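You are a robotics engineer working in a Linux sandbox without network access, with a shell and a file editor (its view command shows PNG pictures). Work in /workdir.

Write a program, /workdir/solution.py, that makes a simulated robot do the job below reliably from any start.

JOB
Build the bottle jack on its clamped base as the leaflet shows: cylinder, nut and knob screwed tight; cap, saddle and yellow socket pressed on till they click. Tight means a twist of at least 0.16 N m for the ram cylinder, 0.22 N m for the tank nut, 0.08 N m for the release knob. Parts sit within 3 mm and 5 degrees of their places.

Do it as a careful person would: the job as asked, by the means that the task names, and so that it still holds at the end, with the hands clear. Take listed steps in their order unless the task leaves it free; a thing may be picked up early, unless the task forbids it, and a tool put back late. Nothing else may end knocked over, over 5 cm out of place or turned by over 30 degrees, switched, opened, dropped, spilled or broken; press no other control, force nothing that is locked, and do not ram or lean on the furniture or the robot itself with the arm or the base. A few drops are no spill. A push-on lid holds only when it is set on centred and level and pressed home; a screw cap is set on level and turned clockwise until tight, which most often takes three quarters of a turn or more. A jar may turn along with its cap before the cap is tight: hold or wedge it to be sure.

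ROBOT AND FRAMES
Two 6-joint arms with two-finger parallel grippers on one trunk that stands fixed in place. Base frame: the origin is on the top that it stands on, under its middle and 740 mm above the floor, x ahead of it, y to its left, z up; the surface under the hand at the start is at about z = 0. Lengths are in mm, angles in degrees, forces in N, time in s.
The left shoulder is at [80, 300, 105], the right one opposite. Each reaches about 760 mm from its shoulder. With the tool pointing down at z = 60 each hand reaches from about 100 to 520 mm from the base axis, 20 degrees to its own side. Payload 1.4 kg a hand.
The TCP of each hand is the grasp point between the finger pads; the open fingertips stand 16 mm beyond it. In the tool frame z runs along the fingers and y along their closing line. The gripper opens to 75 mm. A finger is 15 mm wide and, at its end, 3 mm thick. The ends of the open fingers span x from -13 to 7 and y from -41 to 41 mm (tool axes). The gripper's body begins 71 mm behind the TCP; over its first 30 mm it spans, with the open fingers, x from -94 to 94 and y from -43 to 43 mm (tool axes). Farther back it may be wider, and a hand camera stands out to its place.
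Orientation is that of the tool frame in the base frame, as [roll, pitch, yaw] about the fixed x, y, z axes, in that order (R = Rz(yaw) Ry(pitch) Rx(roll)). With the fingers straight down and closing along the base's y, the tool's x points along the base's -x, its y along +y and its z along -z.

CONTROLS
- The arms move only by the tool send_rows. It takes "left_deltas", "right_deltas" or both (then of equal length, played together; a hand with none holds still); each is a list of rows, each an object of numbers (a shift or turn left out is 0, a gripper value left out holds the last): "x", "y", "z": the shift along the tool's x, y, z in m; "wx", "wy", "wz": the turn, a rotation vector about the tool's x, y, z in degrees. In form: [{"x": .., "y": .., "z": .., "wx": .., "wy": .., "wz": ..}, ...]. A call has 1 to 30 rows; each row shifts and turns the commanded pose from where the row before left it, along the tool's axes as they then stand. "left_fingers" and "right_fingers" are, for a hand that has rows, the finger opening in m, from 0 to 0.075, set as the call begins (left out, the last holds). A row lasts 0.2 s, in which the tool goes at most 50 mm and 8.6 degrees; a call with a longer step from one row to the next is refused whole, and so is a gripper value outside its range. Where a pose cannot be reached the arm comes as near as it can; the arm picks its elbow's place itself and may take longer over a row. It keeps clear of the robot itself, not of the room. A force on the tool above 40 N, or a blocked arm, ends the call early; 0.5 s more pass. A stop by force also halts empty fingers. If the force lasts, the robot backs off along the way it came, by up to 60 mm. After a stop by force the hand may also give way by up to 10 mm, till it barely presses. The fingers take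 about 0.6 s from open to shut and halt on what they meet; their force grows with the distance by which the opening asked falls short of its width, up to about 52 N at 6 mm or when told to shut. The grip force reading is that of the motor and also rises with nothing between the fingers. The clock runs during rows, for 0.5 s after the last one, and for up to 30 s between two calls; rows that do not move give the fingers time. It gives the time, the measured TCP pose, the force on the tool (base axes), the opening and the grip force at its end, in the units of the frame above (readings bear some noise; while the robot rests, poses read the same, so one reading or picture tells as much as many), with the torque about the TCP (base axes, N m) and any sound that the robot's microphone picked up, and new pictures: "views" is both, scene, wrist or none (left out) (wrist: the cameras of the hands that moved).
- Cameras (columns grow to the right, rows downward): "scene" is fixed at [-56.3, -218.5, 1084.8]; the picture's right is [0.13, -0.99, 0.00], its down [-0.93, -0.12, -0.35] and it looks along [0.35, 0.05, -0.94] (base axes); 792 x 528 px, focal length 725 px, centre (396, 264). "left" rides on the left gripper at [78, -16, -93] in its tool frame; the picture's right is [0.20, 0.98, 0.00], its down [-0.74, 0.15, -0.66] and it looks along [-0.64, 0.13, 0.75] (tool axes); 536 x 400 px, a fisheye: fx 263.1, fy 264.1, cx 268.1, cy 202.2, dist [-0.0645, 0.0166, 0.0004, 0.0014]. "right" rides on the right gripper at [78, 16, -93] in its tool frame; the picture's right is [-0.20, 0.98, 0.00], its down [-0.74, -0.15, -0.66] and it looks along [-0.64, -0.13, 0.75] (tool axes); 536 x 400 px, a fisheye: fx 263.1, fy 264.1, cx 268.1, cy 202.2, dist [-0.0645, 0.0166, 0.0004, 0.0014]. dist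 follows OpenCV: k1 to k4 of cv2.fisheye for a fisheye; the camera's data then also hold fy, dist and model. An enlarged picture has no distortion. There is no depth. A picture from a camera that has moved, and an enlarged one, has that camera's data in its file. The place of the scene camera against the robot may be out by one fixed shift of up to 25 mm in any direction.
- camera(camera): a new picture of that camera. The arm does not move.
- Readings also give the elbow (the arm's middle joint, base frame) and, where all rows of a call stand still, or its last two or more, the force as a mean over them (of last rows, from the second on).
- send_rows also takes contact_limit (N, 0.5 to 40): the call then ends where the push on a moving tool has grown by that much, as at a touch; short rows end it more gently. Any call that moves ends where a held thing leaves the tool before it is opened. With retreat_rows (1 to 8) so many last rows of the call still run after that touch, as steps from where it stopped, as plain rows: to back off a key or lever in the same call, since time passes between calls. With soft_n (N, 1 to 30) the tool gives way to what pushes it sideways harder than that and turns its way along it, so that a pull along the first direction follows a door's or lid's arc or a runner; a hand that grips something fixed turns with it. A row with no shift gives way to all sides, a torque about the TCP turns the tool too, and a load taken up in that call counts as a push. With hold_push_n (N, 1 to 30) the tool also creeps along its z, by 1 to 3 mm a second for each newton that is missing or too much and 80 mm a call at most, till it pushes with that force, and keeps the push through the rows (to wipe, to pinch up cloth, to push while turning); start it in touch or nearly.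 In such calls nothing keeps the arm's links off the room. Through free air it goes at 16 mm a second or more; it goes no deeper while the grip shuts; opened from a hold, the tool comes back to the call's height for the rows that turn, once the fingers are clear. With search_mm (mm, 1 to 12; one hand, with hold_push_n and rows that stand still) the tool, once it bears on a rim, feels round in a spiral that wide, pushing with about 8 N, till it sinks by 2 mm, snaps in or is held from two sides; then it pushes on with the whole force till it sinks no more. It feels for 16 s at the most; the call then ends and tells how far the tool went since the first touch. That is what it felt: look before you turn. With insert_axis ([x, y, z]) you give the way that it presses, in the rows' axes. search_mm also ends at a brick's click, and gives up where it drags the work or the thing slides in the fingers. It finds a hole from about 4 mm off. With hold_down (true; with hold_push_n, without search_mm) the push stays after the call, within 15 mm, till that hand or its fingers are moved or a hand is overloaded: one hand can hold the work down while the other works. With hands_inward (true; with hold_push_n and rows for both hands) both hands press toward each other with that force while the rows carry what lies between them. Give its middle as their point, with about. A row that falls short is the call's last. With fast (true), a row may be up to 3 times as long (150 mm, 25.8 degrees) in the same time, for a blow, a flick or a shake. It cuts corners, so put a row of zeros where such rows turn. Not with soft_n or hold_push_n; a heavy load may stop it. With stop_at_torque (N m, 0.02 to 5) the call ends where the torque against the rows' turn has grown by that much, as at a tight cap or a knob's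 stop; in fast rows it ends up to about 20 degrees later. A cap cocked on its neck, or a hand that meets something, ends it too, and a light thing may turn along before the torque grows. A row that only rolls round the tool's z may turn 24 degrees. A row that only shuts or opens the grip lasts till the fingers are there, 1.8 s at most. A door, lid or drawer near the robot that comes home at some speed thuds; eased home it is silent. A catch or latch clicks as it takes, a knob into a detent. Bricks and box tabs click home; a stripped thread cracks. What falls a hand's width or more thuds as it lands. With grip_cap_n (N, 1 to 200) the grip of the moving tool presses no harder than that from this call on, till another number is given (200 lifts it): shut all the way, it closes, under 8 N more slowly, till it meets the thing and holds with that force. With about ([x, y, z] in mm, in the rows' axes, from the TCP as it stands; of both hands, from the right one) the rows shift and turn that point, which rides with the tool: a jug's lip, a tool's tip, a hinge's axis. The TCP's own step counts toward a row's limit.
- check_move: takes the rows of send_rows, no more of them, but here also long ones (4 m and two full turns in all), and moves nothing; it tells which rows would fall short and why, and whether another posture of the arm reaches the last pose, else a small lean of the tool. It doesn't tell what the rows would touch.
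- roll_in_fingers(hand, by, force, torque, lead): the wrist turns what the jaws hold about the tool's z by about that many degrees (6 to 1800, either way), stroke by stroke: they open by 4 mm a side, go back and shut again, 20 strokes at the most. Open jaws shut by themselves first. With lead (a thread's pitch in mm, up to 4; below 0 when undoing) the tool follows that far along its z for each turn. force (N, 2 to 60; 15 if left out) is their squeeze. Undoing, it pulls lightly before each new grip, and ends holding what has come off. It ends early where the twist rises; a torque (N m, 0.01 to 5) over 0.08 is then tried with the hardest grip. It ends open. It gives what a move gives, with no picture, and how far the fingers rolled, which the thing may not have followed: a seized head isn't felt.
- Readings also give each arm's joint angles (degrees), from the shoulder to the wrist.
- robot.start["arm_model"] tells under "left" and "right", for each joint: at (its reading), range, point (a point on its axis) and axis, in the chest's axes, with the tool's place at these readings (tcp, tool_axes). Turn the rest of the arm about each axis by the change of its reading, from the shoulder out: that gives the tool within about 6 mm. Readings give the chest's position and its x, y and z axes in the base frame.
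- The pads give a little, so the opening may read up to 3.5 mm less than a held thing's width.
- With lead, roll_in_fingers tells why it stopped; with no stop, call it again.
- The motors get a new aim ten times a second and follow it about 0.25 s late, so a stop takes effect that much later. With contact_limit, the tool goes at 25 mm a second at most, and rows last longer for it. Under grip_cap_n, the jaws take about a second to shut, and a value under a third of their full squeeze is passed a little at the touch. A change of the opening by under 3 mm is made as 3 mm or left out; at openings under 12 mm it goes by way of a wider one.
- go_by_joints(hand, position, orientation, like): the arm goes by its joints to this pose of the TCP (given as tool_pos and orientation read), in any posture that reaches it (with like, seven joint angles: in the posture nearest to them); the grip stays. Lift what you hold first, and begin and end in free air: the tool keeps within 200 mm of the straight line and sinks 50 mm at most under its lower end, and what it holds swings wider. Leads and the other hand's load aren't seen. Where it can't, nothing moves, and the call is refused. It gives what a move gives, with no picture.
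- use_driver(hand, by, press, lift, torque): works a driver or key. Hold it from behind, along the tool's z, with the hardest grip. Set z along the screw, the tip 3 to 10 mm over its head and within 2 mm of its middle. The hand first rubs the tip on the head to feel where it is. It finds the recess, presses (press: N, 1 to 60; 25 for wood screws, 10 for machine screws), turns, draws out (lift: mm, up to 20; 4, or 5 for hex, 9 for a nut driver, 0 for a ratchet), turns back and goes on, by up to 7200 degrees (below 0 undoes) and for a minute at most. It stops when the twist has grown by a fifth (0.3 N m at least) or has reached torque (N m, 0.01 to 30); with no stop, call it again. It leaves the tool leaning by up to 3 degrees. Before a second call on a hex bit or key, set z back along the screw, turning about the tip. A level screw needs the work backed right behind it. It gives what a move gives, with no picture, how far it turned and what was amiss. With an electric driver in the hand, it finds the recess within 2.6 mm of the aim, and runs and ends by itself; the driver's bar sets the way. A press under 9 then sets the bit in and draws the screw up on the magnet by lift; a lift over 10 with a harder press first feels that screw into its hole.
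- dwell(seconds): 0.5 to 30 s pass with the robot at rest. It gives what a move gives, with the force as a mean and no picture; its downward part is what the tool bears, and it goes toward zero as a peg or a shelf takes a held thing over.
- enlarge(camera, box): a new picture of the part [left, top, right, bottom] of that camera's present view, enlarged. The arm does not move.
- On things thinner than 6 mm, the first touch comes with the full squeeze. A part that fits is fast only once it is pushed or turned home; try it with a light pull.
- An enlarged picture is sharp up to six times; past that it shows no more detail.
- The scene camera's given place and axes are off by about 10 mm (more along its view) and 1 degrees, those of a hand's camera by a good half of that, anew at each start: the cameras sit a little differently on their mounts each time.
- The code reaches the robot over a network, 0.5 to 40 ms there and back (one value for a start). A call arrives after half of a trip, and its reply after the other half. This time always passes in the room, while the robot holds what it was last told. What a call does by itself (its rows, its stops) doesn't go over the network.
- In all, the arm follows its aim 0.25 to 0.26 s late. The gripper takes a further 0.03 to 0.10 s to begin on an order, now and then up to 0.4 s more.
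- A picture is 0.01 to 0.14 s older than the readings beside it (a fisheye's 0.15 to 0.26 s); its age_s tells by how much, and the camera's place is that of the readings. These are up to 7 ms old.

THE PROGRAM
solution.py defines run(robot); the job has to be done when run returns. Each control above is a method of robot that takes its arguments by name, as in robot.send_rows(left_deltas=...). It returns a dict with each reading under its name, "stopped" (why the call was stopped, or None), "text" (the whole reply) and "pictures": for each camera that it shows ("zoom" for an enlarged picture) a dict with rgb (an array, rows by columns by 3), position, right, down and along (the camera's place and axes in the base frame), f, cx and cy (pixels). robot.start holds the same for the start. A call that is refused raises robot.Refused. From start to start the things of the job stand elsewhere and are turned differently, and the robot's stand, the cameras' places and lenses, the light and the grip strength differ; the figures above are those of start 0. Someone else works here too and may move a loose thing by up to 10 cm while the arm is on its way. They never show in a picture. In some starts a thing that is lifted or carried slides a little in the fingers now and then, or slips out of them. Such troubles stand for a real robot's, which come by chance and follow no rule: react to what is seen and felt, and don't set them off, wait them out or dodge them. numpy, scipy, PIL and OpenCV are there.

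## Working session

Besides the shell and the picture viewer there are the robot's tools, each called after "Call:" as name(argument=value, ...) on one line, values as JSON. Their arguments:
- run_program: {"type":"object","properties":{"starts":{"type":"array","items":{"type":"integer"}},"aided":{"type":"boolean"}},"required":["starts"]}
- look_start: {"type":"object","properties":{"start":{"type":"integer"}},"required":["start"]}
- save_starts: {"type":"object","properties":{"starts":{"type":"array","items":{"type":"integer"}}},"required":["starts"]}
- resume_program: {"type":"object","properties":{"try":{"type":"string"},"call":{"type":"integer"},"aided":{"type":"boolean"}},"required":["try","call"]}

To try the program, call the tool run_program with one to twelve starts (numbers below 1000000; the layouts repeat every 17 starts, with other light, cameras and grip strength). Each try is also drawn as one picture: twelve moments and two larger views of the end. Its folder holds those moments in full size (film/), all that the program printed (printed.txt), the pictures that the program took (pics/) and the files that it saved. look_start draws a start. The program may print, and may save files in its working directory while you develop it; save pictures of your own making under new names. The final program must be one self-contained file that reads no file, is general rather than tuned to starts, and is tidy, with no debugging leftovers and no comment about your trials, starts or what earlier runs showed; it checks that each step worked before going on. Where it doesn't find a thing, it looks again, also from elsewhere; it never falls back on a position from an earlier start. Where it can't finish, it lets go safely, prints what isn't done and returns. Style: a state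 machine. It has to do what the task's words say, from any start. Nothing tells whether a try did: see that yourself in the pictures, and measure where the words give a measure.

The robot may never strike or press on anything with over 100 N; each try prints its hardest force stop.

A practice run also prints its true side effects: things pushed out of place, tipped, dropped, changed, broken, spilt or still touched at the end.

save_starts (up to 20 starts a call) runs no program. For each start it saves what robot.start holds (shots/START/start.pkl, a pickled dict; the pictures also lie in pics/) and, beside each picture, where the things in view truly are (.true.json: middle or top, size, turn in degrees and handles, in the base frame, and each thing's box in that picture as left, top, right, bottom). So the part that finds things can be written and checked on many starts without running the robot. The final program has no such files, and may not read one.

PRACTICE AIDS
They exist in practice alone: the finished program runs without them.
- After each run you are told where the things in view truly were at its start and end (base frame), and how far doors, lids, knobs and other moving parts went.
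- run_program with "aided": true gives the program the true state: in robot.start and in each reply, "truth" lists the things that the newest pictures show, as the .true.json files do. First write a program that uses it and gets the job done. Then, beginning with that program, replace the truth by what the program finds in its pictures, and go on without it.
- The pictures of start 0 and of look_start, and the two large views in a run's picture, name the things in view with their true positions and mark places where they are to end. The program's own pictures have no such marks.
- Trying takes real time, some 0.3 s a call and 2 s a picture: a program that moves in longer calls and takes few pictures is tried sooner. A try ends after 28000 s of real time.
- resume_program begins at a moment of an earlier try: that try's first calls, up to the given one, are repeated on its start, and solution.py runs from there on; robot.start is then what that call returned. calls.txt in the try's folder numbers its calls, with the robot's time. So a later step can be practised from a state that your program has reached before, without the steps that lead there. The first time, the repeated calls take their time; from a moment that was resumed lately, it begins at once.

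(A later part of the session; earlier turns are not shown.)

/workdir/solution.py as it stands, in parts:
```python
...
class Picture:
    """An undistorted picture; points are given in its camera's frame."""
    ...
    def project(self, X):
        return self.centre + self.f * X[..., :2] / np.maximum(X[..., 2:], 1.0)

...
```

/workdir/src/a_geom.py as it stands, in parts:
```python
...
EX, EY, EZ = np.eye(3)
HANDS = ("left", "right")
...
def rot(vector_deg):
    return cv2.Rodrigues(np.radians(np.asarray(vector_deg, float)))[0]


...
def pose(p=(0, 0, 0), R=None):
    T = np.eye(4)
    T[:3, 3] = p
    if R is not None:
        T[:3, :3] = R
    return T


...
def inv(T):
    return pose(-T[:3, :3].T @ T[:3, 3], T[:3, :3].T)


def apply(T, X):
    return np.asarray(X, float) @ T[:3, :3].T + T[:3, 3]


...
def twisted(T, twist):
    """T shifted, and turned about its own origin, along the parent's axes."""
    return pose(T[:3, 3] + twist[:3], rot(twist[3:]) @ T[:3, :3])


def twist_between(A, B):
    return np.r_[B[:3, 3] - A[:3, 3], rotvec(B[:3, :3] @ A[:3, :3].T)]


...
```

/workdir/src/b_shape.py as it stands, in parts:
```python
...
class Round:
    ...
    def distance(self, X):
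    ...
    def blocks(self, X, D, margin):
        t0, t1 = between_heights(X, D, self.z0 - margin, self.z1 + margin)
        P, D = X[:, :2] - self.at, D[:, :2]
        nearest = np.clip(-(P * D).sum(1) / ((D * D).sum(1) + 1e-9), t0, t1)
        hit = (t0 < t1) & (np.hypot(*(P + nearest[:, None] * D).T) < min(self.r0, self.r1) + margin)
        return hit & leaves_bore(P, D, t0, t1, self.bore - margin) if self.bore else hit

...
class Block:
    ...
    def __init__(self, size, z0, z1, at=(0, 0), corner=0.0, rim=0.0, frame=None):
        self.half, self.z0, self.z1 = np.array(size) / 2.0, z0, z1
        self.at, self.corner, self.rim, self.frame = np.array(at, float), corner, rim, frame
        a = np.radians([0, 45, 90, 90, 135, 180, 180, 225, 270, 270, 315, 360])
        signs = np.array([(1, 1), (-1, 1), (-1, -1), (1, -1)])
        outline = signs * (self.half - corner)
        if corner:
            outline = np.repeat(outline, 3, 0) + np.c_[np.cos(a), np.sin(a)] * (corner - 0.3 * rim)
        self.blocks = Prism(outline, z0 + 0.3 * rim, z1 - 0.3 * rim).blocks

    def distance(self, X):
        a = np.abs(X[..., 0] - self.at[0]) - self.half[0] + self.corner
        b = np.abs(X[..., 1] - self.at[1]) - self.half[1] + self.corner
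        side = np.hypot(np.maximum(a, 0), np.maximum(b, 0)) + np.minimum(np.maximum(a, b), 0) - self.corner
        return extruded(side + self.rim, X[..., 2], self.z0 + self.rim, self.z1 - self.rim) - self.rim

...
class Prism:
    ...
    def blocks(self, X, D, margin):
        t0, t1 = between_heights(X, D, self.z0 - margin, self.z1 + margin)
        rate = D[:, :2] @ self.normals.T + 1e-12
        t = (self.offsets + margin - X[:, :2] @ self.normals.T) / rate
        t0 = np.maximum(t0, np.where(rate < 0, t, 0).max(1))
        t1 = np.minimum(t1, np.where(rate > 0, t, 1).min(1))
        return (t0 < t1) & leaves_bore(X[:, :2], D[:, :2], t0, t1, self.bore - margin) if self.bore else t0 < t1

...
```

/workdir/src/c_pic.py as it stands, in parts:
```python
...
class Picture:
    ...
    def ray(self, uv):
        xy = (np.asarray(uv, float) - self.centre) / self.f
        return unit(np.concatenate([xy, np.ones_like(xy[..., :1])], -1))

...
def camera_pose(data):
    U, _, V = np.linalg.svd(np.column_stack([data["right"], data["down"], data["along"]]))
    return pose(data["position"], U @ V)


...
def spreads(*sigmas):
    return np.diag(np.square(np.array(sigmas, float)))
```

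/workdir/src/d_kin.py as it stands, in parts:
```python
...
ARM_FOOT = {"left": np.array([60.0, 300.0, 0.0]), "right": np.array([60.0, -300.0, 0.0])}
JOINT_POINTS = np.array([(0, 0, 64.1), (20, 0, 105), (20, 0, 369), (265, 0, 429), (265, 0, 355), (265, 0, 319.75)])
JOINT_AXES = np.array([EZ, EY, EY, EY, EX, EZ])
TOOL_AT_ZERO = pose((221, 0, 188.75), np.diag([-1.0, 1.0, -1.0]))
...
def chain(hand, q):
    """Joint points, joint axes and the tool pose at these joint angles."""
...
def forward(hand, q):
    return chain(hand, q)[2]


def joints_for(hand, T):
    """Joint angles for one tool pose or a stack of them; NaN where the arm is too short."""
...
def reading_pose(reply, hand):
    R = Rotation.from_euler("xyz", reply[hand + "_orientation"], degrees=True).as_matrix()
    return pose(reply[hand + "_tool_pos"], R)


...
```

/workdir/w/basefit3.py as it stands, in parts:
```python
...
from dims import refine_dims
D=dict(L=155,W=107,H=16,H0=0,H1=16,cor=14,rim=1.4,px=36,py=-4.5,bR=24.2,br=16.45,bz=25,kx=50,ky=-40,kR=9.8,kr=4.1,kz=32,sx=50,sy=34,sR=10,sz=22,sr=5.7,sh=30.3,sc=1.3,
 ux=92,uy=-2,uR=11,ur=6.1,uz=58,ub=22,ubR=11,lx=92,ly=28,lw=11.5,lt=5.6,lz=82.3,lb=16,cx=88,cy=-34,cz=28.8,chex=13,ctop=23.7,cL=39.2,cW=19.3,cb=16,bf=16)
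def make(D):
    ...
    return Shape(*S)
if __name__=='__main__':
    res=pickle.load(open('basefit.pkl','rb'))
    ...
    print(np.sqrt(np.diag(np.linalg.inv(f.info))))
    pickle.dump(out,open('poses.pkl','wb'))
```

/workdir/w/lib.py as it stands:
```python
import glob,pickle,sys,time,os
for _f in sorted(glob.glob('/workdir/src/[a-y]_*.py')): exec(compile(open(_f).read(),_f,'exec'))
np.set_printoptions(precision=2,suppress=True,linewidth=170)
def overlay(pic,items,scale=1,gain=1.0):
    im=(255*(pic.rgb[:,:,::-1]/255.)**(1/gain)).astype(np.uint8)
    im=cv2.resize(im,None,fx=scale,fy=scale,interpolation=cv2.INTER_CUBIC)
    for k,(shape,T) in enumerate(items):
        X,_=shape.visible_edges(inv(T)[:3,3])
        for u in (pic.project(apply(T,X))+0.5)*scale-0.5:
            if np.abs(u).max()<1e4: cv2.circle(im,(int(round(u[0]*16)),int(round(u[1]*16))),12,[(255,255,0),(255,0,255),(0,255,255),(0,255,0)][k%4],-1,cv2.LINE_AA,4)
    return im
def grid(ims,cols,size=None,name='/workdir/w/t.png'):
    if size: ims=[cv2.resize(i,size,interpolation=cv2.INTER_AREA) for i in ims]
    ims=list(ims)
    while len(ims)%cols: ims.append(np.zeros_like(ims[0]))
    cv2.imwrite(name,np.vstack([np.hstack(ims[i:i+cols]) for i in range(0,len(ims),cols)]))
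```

View /workdir/w/t.png

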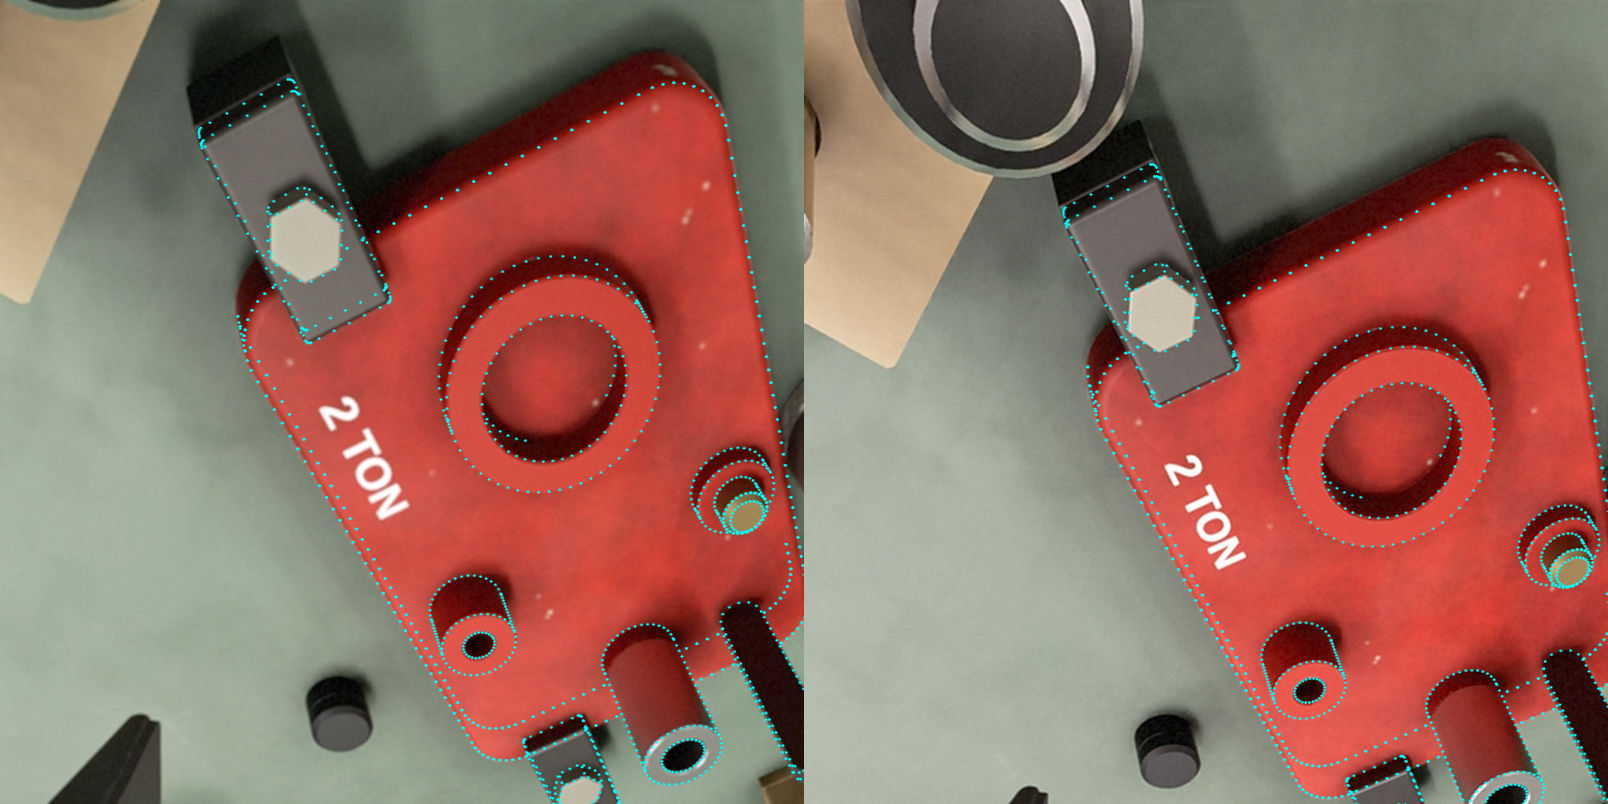

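```bash
cd /workdir/w; python3 - <<'E'
from basefit3 import *
D=pickle.load(open('D.pkl','rb'));print(D['rim'])
B=make(D);b=B.solids[0][0]
eye=np.array([-100,0,200.])
X=np.array([(36.07-77.59,0,.72),(36.07+77.59,0,.72),(36.07-77.59,0,15.02)])
for s,back in B.solids: print(type(s).__name__,s.blocks(X,eye-X,-.12),s.distance(X))
print(b.blocks.__self__.normals.T,b.blocks.__self__.offsets)
E
grep -n "def blocks" -B3 -A3 ../src/b_shape.py | head -40
```

```text
0.0024246689176602465
Block [ True False False] [0.01 0.   0.01]
Round [False False False] [23.47 90.8  17.33]
Round [False False False] [91.51 67.3  90.13]
Round [False False False] [89.06 64.16 87.64]
Round [False False False] [94.44 69.88 92.23]
Round [False False False] [96.21 72.27 93.01]
Round [False  True False] [123.62  19.24 122.6 ]
Prism [False False False] [ 40.31 109.99  42.12]
Prism [False False False] [160.65  36.21 159.25]
Block [False False False] [148.97  29.27 148.05]
Prism [False False False] [ 36.26 160.79  29.41]
Block [False False False] [ 29.27 149.1   24.36]
[[ 0.92  0.38  0.   -0.38 -0.92 -1.   -0.92 -0.38  0.    0.38  0.92  1.  ]
 [ 0.38  0.92  1.    0.92  0.38 -0.   -0.38 -0.92 -1.   -0.92 -0.38 -0.  ]] [86.99 74.01 53.59 74.01 86.99 77.59 86.99 74.01 53.59 74.01 86.99 77.59]
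40-            side = np.maximum(side, self.bore - r)
41-        return extruded(side, z, self.z0, self.z1)
42-
43:    def blocks(self, X, D, margin):
44-        t0, t1 = between_heights(X, D, self.z0 - margin, self.z1 + margin)
45-        P, D = X[:, :2] - self.at, D[:, :2]
46-        nearest = np.clip(-(P * D).sum(1) / ((D * D).sum(1) + 1e-9), t0, t1)
--
107-            side = np.maximum(side, self.bore - np.hypot(X[..., 0], X[..., 1]))
108-        return extruded(side, X[..., 2], self.z0, self.z1)
109-
110:    def blocks(self, X, D, margin):
111-        t0, t1 = between_heights(X, D, self.z0 - margin, self.z1 + margin)
112-        rate = D[:, :2] @ self.normals.T + 1e-12
113-        t = (self.offsets + margin - X[:, :2] @ self.normals.T) / rate
```

```bash
cd /workdir/w; sed -i 's/self.blocks = Prism(outline, z0/self.blocks = Prism(outline + self.at, z0/' ../src/b_shape.py; sed -i "s/rim=1.4/rim=2.5/; s/L=155,W=107/L=156,W=108/; s/py=-4.5/py=-4/" basefit3.py; python3 basefit3.py
cat > armfit.py <<'E'
from lib import *
from scipy.optimize import least_squares
R=pickle.load(open('poses.pkl','rb'))
MASS=[(1,1.47,.5),(2,.98,.5),(3,.47,.7),(4,.4,.8)]
def grav(h,q):
    P,A,T=chain(h,q);tau=np.zeros(6)
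    for k,m,c in [(k,m,P[k]+(P[k+1]-P[k])*c) for k,m,c in MASS]+[(5,.7,apply(T,(-40,0,-85)))]:
        tau[:k+1]+=(np.cross(c-P[:k+1],-9.81e-3*m*EZ)*A[:k+1]).sum(1)
    return tau
def run(s,terms,show=False):
    data=[]
    prev={}
    for ss,d,T,info in R:
        if ss!=s: continue
        h=d['hand'];Tt=reading_pose(d['read'],h);M=inv(Tt)@camera_pose(d)
        data.append([h,camera_pose(d),M,T,d,info])
    Ms={h:np.mean([x[2] for x in data if x[0]==h],0) for h in HANDS}
    for i,x in enumerate(data):
        h=x[0];x[1]=joints_for(h,x[1]@inv(Ms[h]));x[2]=grav(h,x[1])
        dq=x[4]['cmd']-data[i-1][4]['cmd']
        if not dq.any(): dq=np.array([2,2,-2,2,3,3])*(1 if not (x[4]['cmd']-data[i-2][4]['cmd']).any() else -1)
        x.append(np.sign(dq))
    names=['off','mount']+terms;n=len(names)*6
    def res(p,raw=False):
        W=pose((p[0],p[1],p[3]),rot(EZ*p[2]));out=[]
        for h,q,tau,T,d,info,sg in data:
            a=dict(zip(names,p[4+n*HANDS.index(h):][:n].reshape(-1,6)))
            z=np.zeros(6)
            qq=q+a['off']+a.get('flex',z)*tau+a.get('back',z)*sg+a.get('gain',z)*q/100+a.get('gsign',z)*np.tanh(tau/.05)+a.get('sin',z)*np.sin(np.radians(q))+a.get('cos',z)*np.cos(np.radians(q))+a.get('sin2',z)*np.sin(2*np.radians(q))+a.get('cos2',z)*np.cos(2*np.radians(q))
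            F=pose(ARM_FOOT[h]);C=twisted(F,a.get('foot',z))@inv(F)@forward(h,qq)@twisted(Ms[h],a['mount'])
            out.append(twist_between(inv(C)@W,T))
        out=np.array(out)
        return out if raw else np.r_[(out/[.5,.5,.5,.12,.12,.12]).ravel(),p[3:]/10]
    o=least_squares(res,np.r_[365,30+100*(s==4),-90,np.zeros(1+2*n)],max_nfev=7)
    r=res(o.x,True)
    print(s,terms,'rms',r.std(0),'base',o.x[:4])
    if show:
        for k,h in enumerate(HANDS):
            for nm,v in zip(names,o.x[4+n*k:][:n].reshape(-1,6)): print('   ',h,nm,np.round(v,3).tolist())
    return r,data
if __name__=='__main__':
  for t in ([],['flex'],['flex','foot'],['flex','back'],['flex','gain'],['flex','gsign'],['flex','sin','cos']): run(0,t,len(t)==1)
E
python3 armfit.py
```

```text
0 0.721 0.609
1 0.744 0.623
2 0.746 0.636
3 0.752 0.645
4 0.755 0.653
5 0.763 0.664
L=155.21 W=107.16 H=16.62 H0=0.67 H1=15.00 cor=13.53 rim=0.02 px=36.03 py=-4.04 bR=24.25 br=16.43 kx=50.01 ky=-40.06 kR=9.80 kr=4.12 kz=32.15 sx=50.01 sy=34.05 sR=10.03 sz=22.27 sr=5.71 sh=30.43 sc=1.37 uR=10.94 ur=6.06 uz=58.12 lx=92.01 ly=27.99 lw=11.45 lt=5.61 lz=82.49 lb=16.45(±0.05) cx=87.97 cy=-33.93 cz=28.81 chex=12.93 ctop=23.66 cL=39.14 cW=19.25 cb=16.35
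[0.11 0.1  0.34 0.07 0.08 0.09]
0 [] rms [0.95 0.93 0.78 0.21 0.2  0.15] base [369.79  46.67 -88.19   4.03]
0 ['flex'] rms [0.92 0.91 0.76 0.2  0.2  0.15] base [369.44  47.06 -88.14   3.78]
    left off [1.764, -0.246, -0.053, 3.423, 0.34, -1.661]
    left mount [3.895, -0.727, -2.359, -0.025, 0.386, 2.121]
    left flex [0.0, 0.034, 0.059, 0.119, -0.048, 0.748]
    right off [1.333, 0.555, -1.079, -0.345, 0.066, -5.195]
    right mount [-4.422, 2.901, 7.343, -0.38, 0.093, -2.203]
    right flex [-0.0, 0.01, 0.061, -0.022, -0.066, 0.479]
0 ['flex', 'foot'] rms [0.59 0.6  0.49 0.09 0.12 0.09] base [365.22  46.8  -88.3    2.43]
0 ['flex', 'back'] rms [0.82 0.83 0.72 0.19 0.18 0.16] base [369.5   47.22 -88.12   3.72]
0 ['flex', 'gain'] rms [0.89 0.91 0.73 0.19 0.19 0.15] base [369.47  46.43 -88.21   4.07]
0 ['flex', 'gsign'] rms [0.88 0.91 0.75 0.2  0.19 0.15] base [369.41  47.22 -88.12   3.88]
0 ['flex', 'sin', 'cos'] rms [0.83 0.9  0.69 0.18 0.18 0.14] base [369.42  47.81 -88.08   6.3 ]
```

```bash
cd /workdir/w; python3 - <<'E'
s=open('armfit.py').read()
s=s.replace("C=twisted(F,a.get('foot',z))@inv(F)@forward(h,qq)@","C=fk(h,qq,[a.get('l%d'%k,z) for k in range(6)])@")
s=s.replace("def run(","""def fk(h,q,L):
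    T=pose(ARM_FOOT[h])
    for P,A,a,l in zip(JOINT_POINTS,JOINT_AXES,q,L):
        R=rot(l[3:])@rot(A*a);T=T@pose(P+l[:3]-R@P,R)
    return T@TOOL_AT_ZERO
def run(""").replace("p[3:]/10]","p[3]/.3,p[4:]/np.tile(np.concatenate([[1,1,1,.3,.3,.3] if m[0]=='l' else [5,5,5,.6,.6,.6] if m=='mount' else [3]*6 for m in names]),2)]").replace('max_nfev=7','max_nfev=5')
s=s[:s.index("  for t in ([]")]+"""  L=['l%d'%k for k in range(6)]
  for s in (0,17,4):
    run(s,['flex','l0','back'],True)
    run(s,['flex','back']+L,s==0)
  run(0,['flex','l0','back','sin','cos'])
  run(0,['flex','l0','back','gsign'])
"""
open('armfit.py','w').write(s)
E
python3 armfit.py
```

```text
0 ['flex', 'l0', 'back'] rms [0.45 0.42 0.39 0.08 0.1  0.07] base [366.71  46.74 -88.28   0.3 ]
    left off [1.47, 0.429, 0.385, 3.258, 0.046, -3.236]
    left mount [3.37, -4.237, -1.228, 0.05, 0.402, 0.245]
    left flex [0.0, 0.036, 0.019, 0.272, 0.797, 1.675]
    left l0 [0.032, 1.522, -2.823, -0.177, -1.044, 0.015]
    left back [-0.111, -0.043, -0.038, -0.024, -0.029, -0.028]
    right off [1.509, 0.703, -0.009, -1.068, 0.35, -3.709]
    right mount [-5.811, 6.307, 8.288, -0.55, 0.131, -0.068]
    right flex [0.0, 0.036, 0.056, 0.186, 0.782, 3.15]
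    right l0 [-0.032, -1.522, -0.529, -0.04, -1.185, 0.015]
    right back [-0.089, -0.0, 0.0, 0.003, -0.018, -0.009]
0 ['flex', 'back', 'l0', 'l1', 'l2', 'l3', 'l4', 'l5'] rms [0.43 0.4  0.36 0.08 0.09 0.06] base [366.52  46.57 -88.33   0.17]
    left off [1.305, 0.458, 0.406, 3.282, 0.154, -3.213]
    left mount [3.404, -4.278, -1.876, 0.038, 0.404, 0.245]
    left flex [-0.0, 0.028, -0.007, 0.259, 0.623, 2.469]
    left back [-0.11, -0.035, -0.03, -0.024, -0.03, -0.03]
    left l0 [0.03, 1.569, -1.452, -0.075, -0.918, 0.013]
    left l1 [0.26, 0.128, -1.45, 0.112, 0.005, 0.009]
    left l2 [0.001, 0.125, -0.434, -0.054, 0.004, 0.132]
    left l3 [0.034, 0.126, 0.083, -0.15, 0.033, -0.021]
    left l4 [-0.415, 0.126, 0.175, 0.002, -0.015, -0.017]
    left l5 [-0.415, 0.102, 0.074, -0.004, -0.074, -0.032]
    right off [1.507, 0.566, -0.086, -0.824, 0.325, -3.691]
    right mount [-5.881, 6.242, 6.896, -0.559, 0.139, -0.067]
    right flex [0.0, 0.032, 0.05, 0.162, 0.547, 4.292]
    right back [-0.095, 0.004, 0.003, 0.0, -0.019, -0.012]
    right l0 [-0.03, -1.569, -0.426, -0.171, -1.029, 0.015]
    right l1 [0.161, 0.216, -0.43, 0.086, 0.006, 0.008]
    right l2 [0.016, 0.215, -0.233, -0.059, -0.001, -0.083]
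    right l3 [-0.358, 0.216, -0.107, -0.006, -0.008, -0.011]
    right l4 [-0.011, 0.215, -0.55, 0.003, -0.01, 0.111]
    right l5 [-0.011, 0.434, -0.276, -0.021, -0.166, -0.037]
17 ['flex', 'l0', 'back'] rms [0.45 0.36 0.47 0.08 0.08 0.09] base [366.59  47.25 -88.35   0.23]
    left off [1.618, 0.35, 0.944, 3.046, 0.089, -3.421]
    left mount [-5.603, 3.845, 1.048, -0.436, 0.032, 0.042]
    left flex [0.0, 0.038, -0.045, 0.315, 0.795, 2.279]
    left l0 [0.035, 1.237, -2.151, -0.157, -1.0, 0.016]
    left back [-0.118, -0.029, -0.009, 0.004, -0.017, -0.03]
    right off [1.679, 0.648, 0.254, -1.211, 0.33, -4.003]
    right mount [-0.064, -3.601, -1.551, -0.205, -0.334, 0.27]
    right flex [-0.0, 0.032, 0.037, 0.196, 0.703, 1.855]
    right l0 [-0.035, -1.237, -0.387, -0.081, -1.252, 0.017]
    right back [-0.09, -0.008, -0.01, -0.011, -0.01, -0.01]
17 ['flex', 'back', 'l0', 'l1', 'l2', 'l3', 'l4', 'l5'] rms [0.4  0.34 0.43 0.08 0.08 0.08] base [366.29  47.02 -88.34   0.14]
4 ['flex', 'l0', 'back'] rms [0.33 0.31 0.35 0.08 0.07 0.06] base [364.77 134.02 -90.18   0.33]
    left off [-0.171, 0.426, 0.896, 1.447, -0.229, 2.911]
    left mount [1.264, -1.129, 1.5, -0.64, -0.331, -0.087]
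    left flex [0.0, 0.038, -0.03, 0.363, 0.896, 0.98]
    left l0 [-0.007, 1.458, -1.83, -0.037, -1.259, -0.002]
    left back [-0.129, -0.006, -0.004, -0.004, -0.019, -0.023]
    right off [-0.511, 0.383, 0.623, 1.985, 0.915, 0.654]
    right mount [1.522, 4.858, 0.942, 0.235, -0.581, -0.168]
    right flex [-0.0, 0.038, 0.02, 0.266, 0.77, 1.835]
    right l0 [0.007, -1.458, -1.789, -0.143, -1.038, -0.005]
    right back [-0.113, -0.022, -0.008, 0.002, -0.005, -0.026]
4 ['flex', 'back', 'l0', 'l1', 'l2', 'l3', 'l4', 'l5'] rms [0.31 0.31 0.32 0.08 0.07 0.06] base [364.41 133.78 -90.19   0.16]
0 ['flex', 'l0', 'back', 'sin', 'cos'] rms [0.42 0.41 0.38 0.08 0.09 0.06] base [366.52  46.51 -88.3    0.32]
0 ['flex', 'l0', 'back', 'gsign'] rms [0.41 0.4  0.37 0.08 0.1  0.07] base [366.64  46.94 -88.25   0.31]
```

```bash
cd /workdir/w
cat > fing0.py <<'E'
from lib import *
MT={(0,'left'):[3.37,-4.237,-1.228,0.05,0.402,0.245],(0,'right'):[-5.811,6.307,8.288,-0.55,0.131,-0.068],(17,'left'):[-5.603,3.845,1.048,-0.436,0.032,0.042],(17,'right'):[-0.064,-3.601,-1.551,-0.205,-0.334,0.27],(4,'left'):[1.264,-1.129,1.5,-0.64,-0.331,-0.087],(4,'right'):[1.522,4.858,0.942,0.235,-0.581,-0.168]}
F=[]
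for s in (0,17,4):
    O=pickle.load(open(f'../runs/007_start{s}/out.pkl','rb'))
    for d in O['fing']: F.append((s,d,inv(twisted(O['mount'][d['hand']],np.array(MT[s,d['hand']]))),d['read'][d['hand']+'_gripper_width']))
    if s==0: G=O['grip']
pickle.dump((F,G),open('fing.pkl','wb'))
print([f[3] for f in F])
def gridim(d,T,w,sides=(1,-1),sc=1.5):
    p=Picture(d);im=overlay(p,[],sc,2)
    for sg in sides:
        for x in range(-100,21,10):
            for z in range(-70,21,10):
                u=(p.project(apply(T,(x,sg*w/2,z)))*sc).astype(int);cv2.circle(im,tuple(u.tolist()),3 if x==0 and z==0 else 1,(0,0,255) if x%50==0 or z%50==0 else (0,255,255),-1)
    return im
grid([gridim(*F[i][1:]) for i in (3,2+16)],2)
E
python3 fing0.py
```

```text
[75.1, 40.1, 15.0, 75.1, 75.1, 40.1, 15.0, 75.1, 75.0, 40.0, 15.0, 75.0, 75.0, 40.0, 15.0, 74.6, 75.0, 40.0, 15.0, 74.8, 75.0, 40.0, 15.0, 74.7]
```

View /workdir/w/t.png

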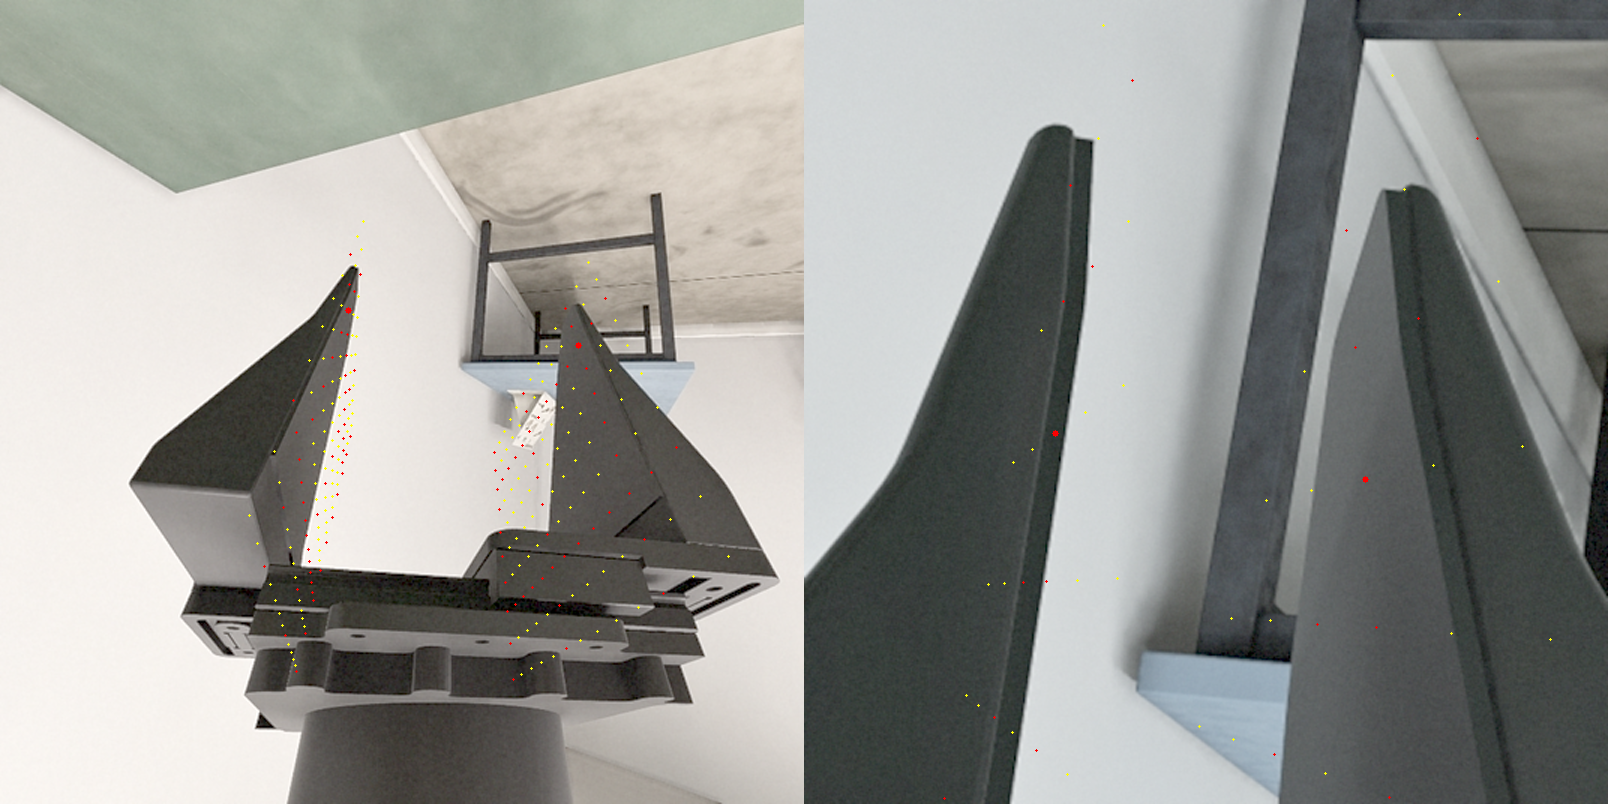

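```bash
cd /workdir; cat > src/f_rig.py <<'E'
# ---------------------------------------------------------------------------
# Self-calibration: where the hands and cameras truly are, given the readings
# ---------------------------------------------------------------------------

LINK_MASSES = ((1, 1.47, 0.5), (2, 0.98, 0.5), (3, 0.47, 0.7), (4, 0.40, 0.8))
HAND_MASS = 0.7
FIRST_JOINT_PLAY = 0.11
JOINT_SCATTER = np.array([0.06, 0.035, 0.035, 0.05, 0.05, 0.05])


def gravity_torques(points, axes, tool, load):
    weights = [(k, mass, points[k] + (points[k + 1] - points[k]) * share) for k, mass, share in LINK_MASSES]
    weights += [(5, HAND_MASS, apply(tool, (-40, 0, -85))), (5, load, tool[:3, 3])]
    torques = np.zeros(6)
    for k, mass, place in weights:
        arm = place - points[:k + 1]
        torques[:k + 1] += 9.81e-3 * mass * (arm[:, 0] * axes[:k + 1, 1] - arm[:, 1] * axes[:k + 1, 0])
    return torques


def turn_columns(points, axes, at):
    """The twist at a point for one degree about each of these axes."""
    return np.vstack([np.radians(np.cross(axes, at - points)).T, axes.T])


def twist_columns(R, origin, at):
    """The twist at a point for a unit twist along the axes R through an origin."""
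    return np.hstack([np.vstack([R, np.zeros((3, 3))]), turn_columns(origin, R.T, at)])


def both(R):
    return np.kron(np.eye(2), R[:3, :3])


class Stance:
    """What is known of an arm at one moment, as read."""

    def __init__(self, hand, q, play=0.0, load=0.0):
        self.hand, self.q, self.play = hand, q, play
        self.torques = gravity_torques(*chain(hand, q), load)


class Rig:
    """Least-squares estimate of the jack's place and of the errors of arms and cameras.

    Each arm has joint offsets, a foot twist, joint flex and a camera twist, six numbers each.
    """

    FIRST = {"scene": 3, "left": 9, "right": 33}

    def __init__(self, mounts):
        self.mounts = mounts
        arm_mean = np.r_[0, 0.4, 0.4, 0, 0, 0, 0, 0, -1.5, 0, -1.0, 0, 0, 0.036, 0.03, 0.25, 0.8, 2.0, np.zeros(6)]
        arm_sigma = np.r_[1.5, 0.7, 0.8, 2.5, 1.2, 3.5, 1, 1.2, 1.5, 0.3, 0.5, 0.1,
                          0.01, 0.008, 0.025, 0.08, 0.15, 0.6, 5, 5, 5, 0.5, 0.5, 0.5]
        self.mean = np.r_[350, 0, -90, np.zeros(6), arm_mean, arm_mean]
        self.sigma = np.r_[1000, 1000, 200, 18, 18, 18, 1, 1, 1, arm_sigma, arm_sigma]
        self.x, self.cov, self.sightings = self.mean.copy(), np.diag(self.sigma ** 2), []

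    def errors(self, hand):
        return self.x[self.FIRST[hand]:][:24].reshape(4, 6)

    def jack(self):
        return pose((self.x[0], self.x[1], 0), rot(EZ * self.x[2]))

    def foot(self, hand):
        return twisted(pose(ARM_FOOT[hand]), self.errors(hand)[1]) @ pose(-ARM_FOOT[hand])

    def mount(self, hand):
        return twisted(self.mounts[hand], self.errors(hand)[3])

    def scene(self):
        return twisted(self.mounts["scene"], self.x[3:9])

    def true_joints(self, stance):
        offsets, _, flex, _ = self.errors(stance.hand)
        return stance.q + offsets + flex * stance.torques + np.r_[stance.play, np.zeros(5)]

    def tool(self, stance):
        return self.foot(stance.hand) @ forward(stance.hand, self.true_joints(stance))

    def camera(self, stance):
        return self.scene() if stance is None else self.tool(stance) @ self.mount(stance.hand)

    def joints(self, hand, T):
        """Joint readings that bring the tool to about these true poses."""
        return joints_for(hand, inv(self.foot(hand)) @ T) - self.errors(hand)[0]

    def reading_for(self, hand, T, play, load):
        """The pose that the arm reads when its tool truly is at T."""
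        wanted = joints_for(hand, inv(self.foot(hand)) @ T)
        q = wanted - self.errors(hand)[0]
        return forward(hand, q + wanted - self.true_joints(Stance(hand, q, play, load)))

    def camera_columns(self, stance, at):
        """How the estimate moves a point that rides with a camera, and that point's scatter."""
        J = np.zeros((6, len(self.x)))
        if stance is None:
            J[:, 3:9] = twist_columns(np.eye(3), self.scene()[:3, 3], at)
            return J, spreads(0.1, 0.1, 0.1, 0.02, 0.02, 0.02)
        points, axes, tool = chain(stance.hand, self.true_joints(stance))
        foot = self.foot(stance.hand)
        joints = turn_columns(apply(foot, points), axes @ foot[:3, :3].T, at)
        tool = foot @ tool
        J[:, self.FIRST[stance.hand]:][:, :24] = np.hstack([
            joints, twist_columns(np.eye(3), ARM_FOOT[stance.hand], at), joints * stance.torques,
            twist_columns(tool[:3, :3], (tool @ self.mount(stance.hand))[:3, 3], at)])
        return J, (joints * JOINT_SCATTER ** 2) @ joints.T + spreads(0.12, 0.12, 0.12, 0.03, 0.03, 0.03)

    def expect_jack(self, stance):
        """The jack in a camera's frame, its dependence on the estimate, and its scatter."""
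        jack, to_camera = self.jack(), inv(self.camera(stance))
        J, scatter = self.camera_columns(stance, jack[:3, 3])
        J[[0, 1, 5], [0, 1, 2]] = -1
        return to_camera @ jack, -both(to_camera) @ J, both(to_camera) @ scatter @ both(to_camera).T

    def expect_fingers(self, stance):
        """The tool in its own camera's frame, likewise."""
        mount, J = self.mount(stance.hand), np.zeros((6, len(self.x)))
        J[:, self.FIRST[stance.hand] + 18:][:, :6] = -both(inv(mount)) @ twist_columns(np.eye(3), mount[:3, 3], np.zeros(3))
        return inv(mount), J, spreads(0.1, 0.1, 0.3, 0.3, 0.3, 0.1)

    def expect_thing(self, stance, T):
        """A thing at T in a camera's frame, and the doubt that the camera's own place adds."""
        to_camera = inv(self.camera(stance))
        J, scatter = self.camera_columns(stance, T[:3, 3])
        return to_camera @ T, both(to_camera) @ (J @ self.cov @ J.T + scatter) @ both(to_camera).T

    def prior(self, expect, stance):
        T, J, scatter = expect(stance)
        return T, 2 * (J @ self.cov @ J.T + scatter)

    def learn(self, expect, stance, fit):
        self.sightings.append({"expect": expect, "stance": stance, "fit": (fit.T, fit.info, fit.pull), "x": None})
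        for _ in range(5):
            H, g = np.diag(self.sigma ** -2.0), self.mean / self.sigma ** 2
            for s in self.sightings:
                if s["x"] is None or np.abs(s["x"] - self.x).max() > 0.4:
                    (T, J, scatter), (seen, info, pull) = s["expect"](s["stance"]), s["fit"]
                    soften = np.linalg.inv(np.eye(6) + info @ scatter)
                    s.update(x=self.x, H=J.T @ soften @ info @ J,
                             g=J.T @ soften @ (info @ (twist_between(T, seen) + J @ self.x) + pull))
                H, g = H + s["H"], g + s["g"]
            before, self.cov = self.x, np.linalg.inv(H)
            self.x = self.cov @ g
            if np.abs(before - self.x).max() < 0.4:
                break


E
cd w; cat > fing1.py <<'E'
from lib import *
F,G=pickle.load(open('fing.pkl','rb'));R=pickle.load(open('poses.pkl','rb'))
O=pickle.load(open('../runs/007_start0/out.pkl','rb'))
rig=Rig(O['mount']);rig.x[1]=45
def st(d,h=None):
    h=h or d['hand'];return Stance(h,joints_for(h,reading_pose(d['read'],h)))
for i,(s,d,T,info) in enumerate(R[:110]):
    f=type('f',(),dict(T=T,info=info,pull=np.zeros(6)))
    if i%55<9 : P,c=rig.prior(rig.expect_jack,st(d));print(i,twist_between(P,T),np.sqrt(np.diag(c)))
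    rig.learn(rig.expect_jack,st(d),f)
print(rig.x[:3],rig.errors('left'))
ims=[]
for k,plane in ((0,'xz'),(2,'yz')):
    d=G[k];T=inv(rig.camera(st(d)))@rig.tool(st(d,'left'));eye=inv(T)[:3,3];print(eye)
    p=Picture(d);sc=1.5;im=overlay(p,[],sc,2)
    for a in range(-110,111,10):
        for z in range(-170,21,10):
            X=(a,np.sign(eye[1])*37.5,z) if plane=='xz' else (10,a,z)
            u=(p.project(apply(T,X))*sc).astype(int);cv2.circle(im,tuple(u.tolist()),3 if a==0 and z==0 else 1,(0,0,255) if a%50==0 or z%50==0 else (0,255,255),-1)
    ims.append(im)
grid(ims,2)
pickle.dump([inv(rig.camera(st(d)))@rig.tool(st(d,'left')) for d in G],open('gT.pkl','wb'))
E
python3 fing1.py
```

```text
0 [ 9.51 25.64 31.37 -3.33  3.34 -3.04] [1342.34  821.36 1234.91   89.19  230.34  137.98]
1 [ 7.76  2.97 -0.69 -0.29 -0.4  -0.33] [14.49  9.89 12.17  1.23  1.37  1.98]
2 [-0.37 -1.4  -0.38  0.12 -0.01 -0.19] [3.01 1.52 2.15 0.63 0.24 0.22]
3 [ 1.59  1.79 -0.4  -0.09 -0.08 -0.06] [1.88 2.33 1.69 0.33 0.21 0.46]
4 [-0.76  1.62  1.1  -0.23  0.05  0.08] [1.48 1.5  0.93 0.24 0.26 0.18]
5 [ 3.69  0.01  2.48 -0.26  0.61  0.07] [1.53 1.57 1.5  0.35 0.28 0.17]
6 [-2.07  0.15 -0.76 -0.14 -0.09  0.14] [0.95 1.02 0.58 0.17 0.17 0.13]
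7 [-0.2   0.22 -0.22 -0.13 -0.12  0.2 ] [0.96 0.79 0.59 0.13 0.15 0.13]
8 [-0.07  0.29 -0.62 -0.09  0.09 -0.13] [0.94 0.77 0.8  0.17 0.14 0.15]
55 [-18.16  11.56  -0.56   0.65   1.37  -3.29] [25.74 29.71 22.32  3.76  4.49  4.37]
56 [-3.8  -6.24 -3.69  0.4  -0.77 -0.18] [11.25 13.06  5.63  1.08  1.26  0.51]
57 [ 3.65 -0.43 -2.07  0.12  0.45 -0.09] [3.1  1.33 2.21 0.43 0.34 0.21]
58 [-1.1   0.71  0.38 -0.21 -0.05 -0.18] [2.93 1.63 1.48 0.29 0.31 0.23]
59 [-0.71 -0.65 -0.08  0.04 -0.1  -0.14] [1.42 1.29 0.72 0.2  0.17 0.16]
60 [-1.09 -1.19 -0.31 -0.04 -0.19  0.04] [1.11 1.03 0.7  0.15 0.17 0.13]
61 [-0.52 -0.73 -0.42  0.05 -0.08  0.02] [1.26 1.06 0.71 0.15 0.15 0.16]
62 [-0.32  0.66  0.05 -0.11 -0.25 -0.01] [0.95 0.9  0.61 0.15 0.17 0.13]
63 [ 1.03 -1.4  -0.8   0.15  0.19 -0.11] [0.97 0.99 0.64 0.15 0.16 0.13]
[365.42  46.88 -88.35] [[ 1.45  0.36  0.19  3.4   0.08 -3.38]
 [ 0.12  1.19 -3.55 -0.16 -0.97  0.01]
 [ 0.    0.04  0.03  0.3   0.77  2.23]
 [ 3.24 -4.07 -1.41  0.03  0.46  0.15]]
[ -18.91 -298.16 -106.78]
[ 255.65   24.23 -105.09]
```

View /workdir/w/t.png

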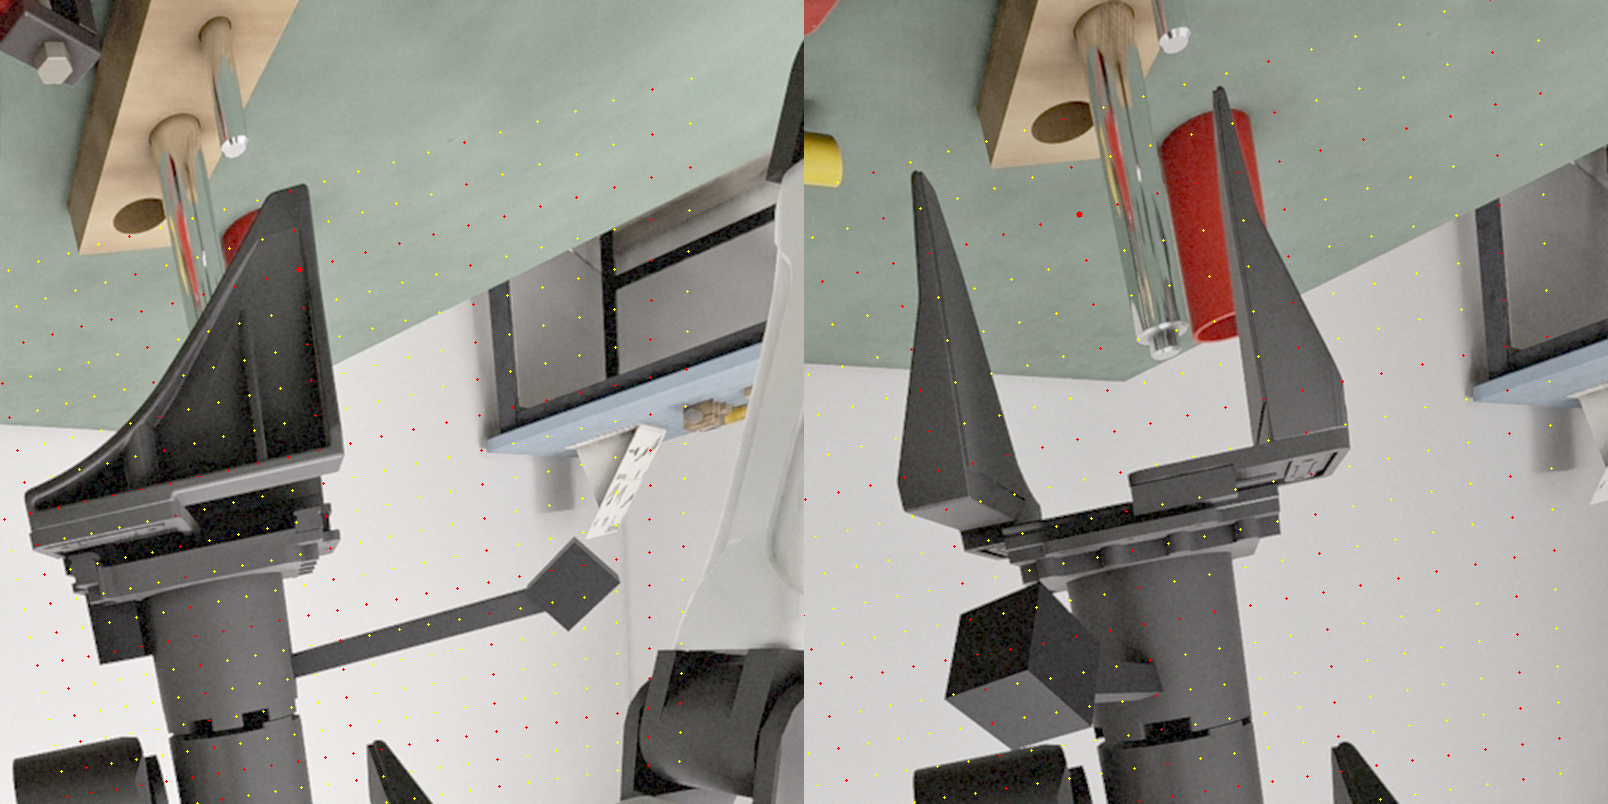

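```bash
cd /workdir/w; python3 - <<'E'
from lib import *
F,G=pickle.load(open('fing.pkl','rb'));gT=pickle.load(open('gT.pkl','rb'))
def bp(d,T,uv,ax,val,sc=1.5):
    p=Picture(d);C=inv(T);r=p.ray(np.array(uv)/sc)@C[:3,:3].T
    return np.round(C[:3,3]+r*((val-C[ax,3])/r[:,ax])[:,None],1).tolist()
print(bp(G[0],gT[0],[(305,185),(270,194),(240,250),(200,325),(160,390),(120,433)],1,-40))
print(bp(G[0],gT[0],[(75,467),(28,492),(338,440),(342,468),(35,548),(185,517)],1,-61))
print('plate',bp(G[0],gT[0],[(75,592),(338,540),(315,558),(100,602)],1,-40))
print('cam',bp(G[0],gT[0],[(573,585),(575,538),(620,582),(568,630),(526,588)],1,-16))
print('body',bp(G[0],gT[0],[(100,662),(148,655),(292,665),(168,730),(300,705),(15,760),(145,742)],1,0))
o=np.array([804,0])
print(bp(G[2],gT[2],np.array([(1218,88),(1258,440),(1255,215),(1340,378),(1348,445),(918,172),(920,295),(898,478),(903,508),(965,500)])-o,0,6))
for i,pts,sg in ((18,[(1383,191),(1338,325),(1315,520),(1292,800),(1390,192),(1403,345),(1440,580),(1482,800)],1),(18,[(1093,140),(1084,305),(1020,800)],-1)):
    print(bp(F[i][1],F[i][2],np.array(pts)-o,1,sg*7.5))
print(bp(F[18][1],F[18][2],np.array([(1030,145),(900,465),(806,580),(1442,205),(1575,535)])-o,0,5))
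E
```

```text
[[4.2, -40.0, 19.2], [-6.2, -40.0, 19.4], [-17.0, -40.0, 7.8], [-32.3, -40.0, -8.6], [-48.1, -40.0, -23.3], [-63.5, -40.0, -32.7]]
[[-75.6, -61.0, -45.0], [-92.1, -61.0, -48.9], [4.0, -61.0, -53.5], [4.3, -61.0, -61.1], [-93.8, -61.0, -65.0], [-44.4, -61.0, -65.3]]
plate [[-89.5, -40.0, -78.0], [2.6, -40.0, -78.1], [-5.5, -40.0, -82.2], [-81.3, -40.0, -82.8]]
cam [[84.4, -16.0, -105.5], [85.4, -16.0, -90.0], [100.1, -16.0, -107.3], [82.4, -16.0, -120.7], [68.5, -16.0, -103.6]]
body [[-96.0, 0.0, -102.2], [-75.4, 0.0, -102.9], [-17.5, 0.0, -116.7], [-72.8, 0.0, -134.5], [-16.4, 0.0, -133.1], [-142.9, 0.0, -136.6], [-83.6, 0.0, -137.9]]
[[6.0, 37.9, 19.6], [6.0, 37.5, -58.5], [6.0, 43.2, -8.0], [6.0, 60.2, -48.1], [6.0, 60.6, -64.2], [6.0, -39.7, 19.6], [6.0, -45.9, -6.8], [6.0, -63.2, -48.8], [6.0, -63.7, -56.6], [6.0, -45.3, -57.9]]
[[6.7, 7.5, 14.4], [-2.8, 7.5, 15.3], [-9.5, 7.5, 7.2], [-16.7, 7.5, -5.9], [7.8, 7.5, 12.8], [7.5, 7.5, 1.1], [9.3, 7.5, -16.2], [11.4, 7.5, -29.8]]
[[8.1, -7.5, 12.6], [7.9, -7.5, -0.1], [-5.1, -7.5, -18.3]]
[[5.0, -10.3, 15.8], [5.0, -14.7, -9.4], [5.0, -17.8, -17.0], [5.0, 11.2, 16.5], [5.0, 15.6, -7.4]]
```

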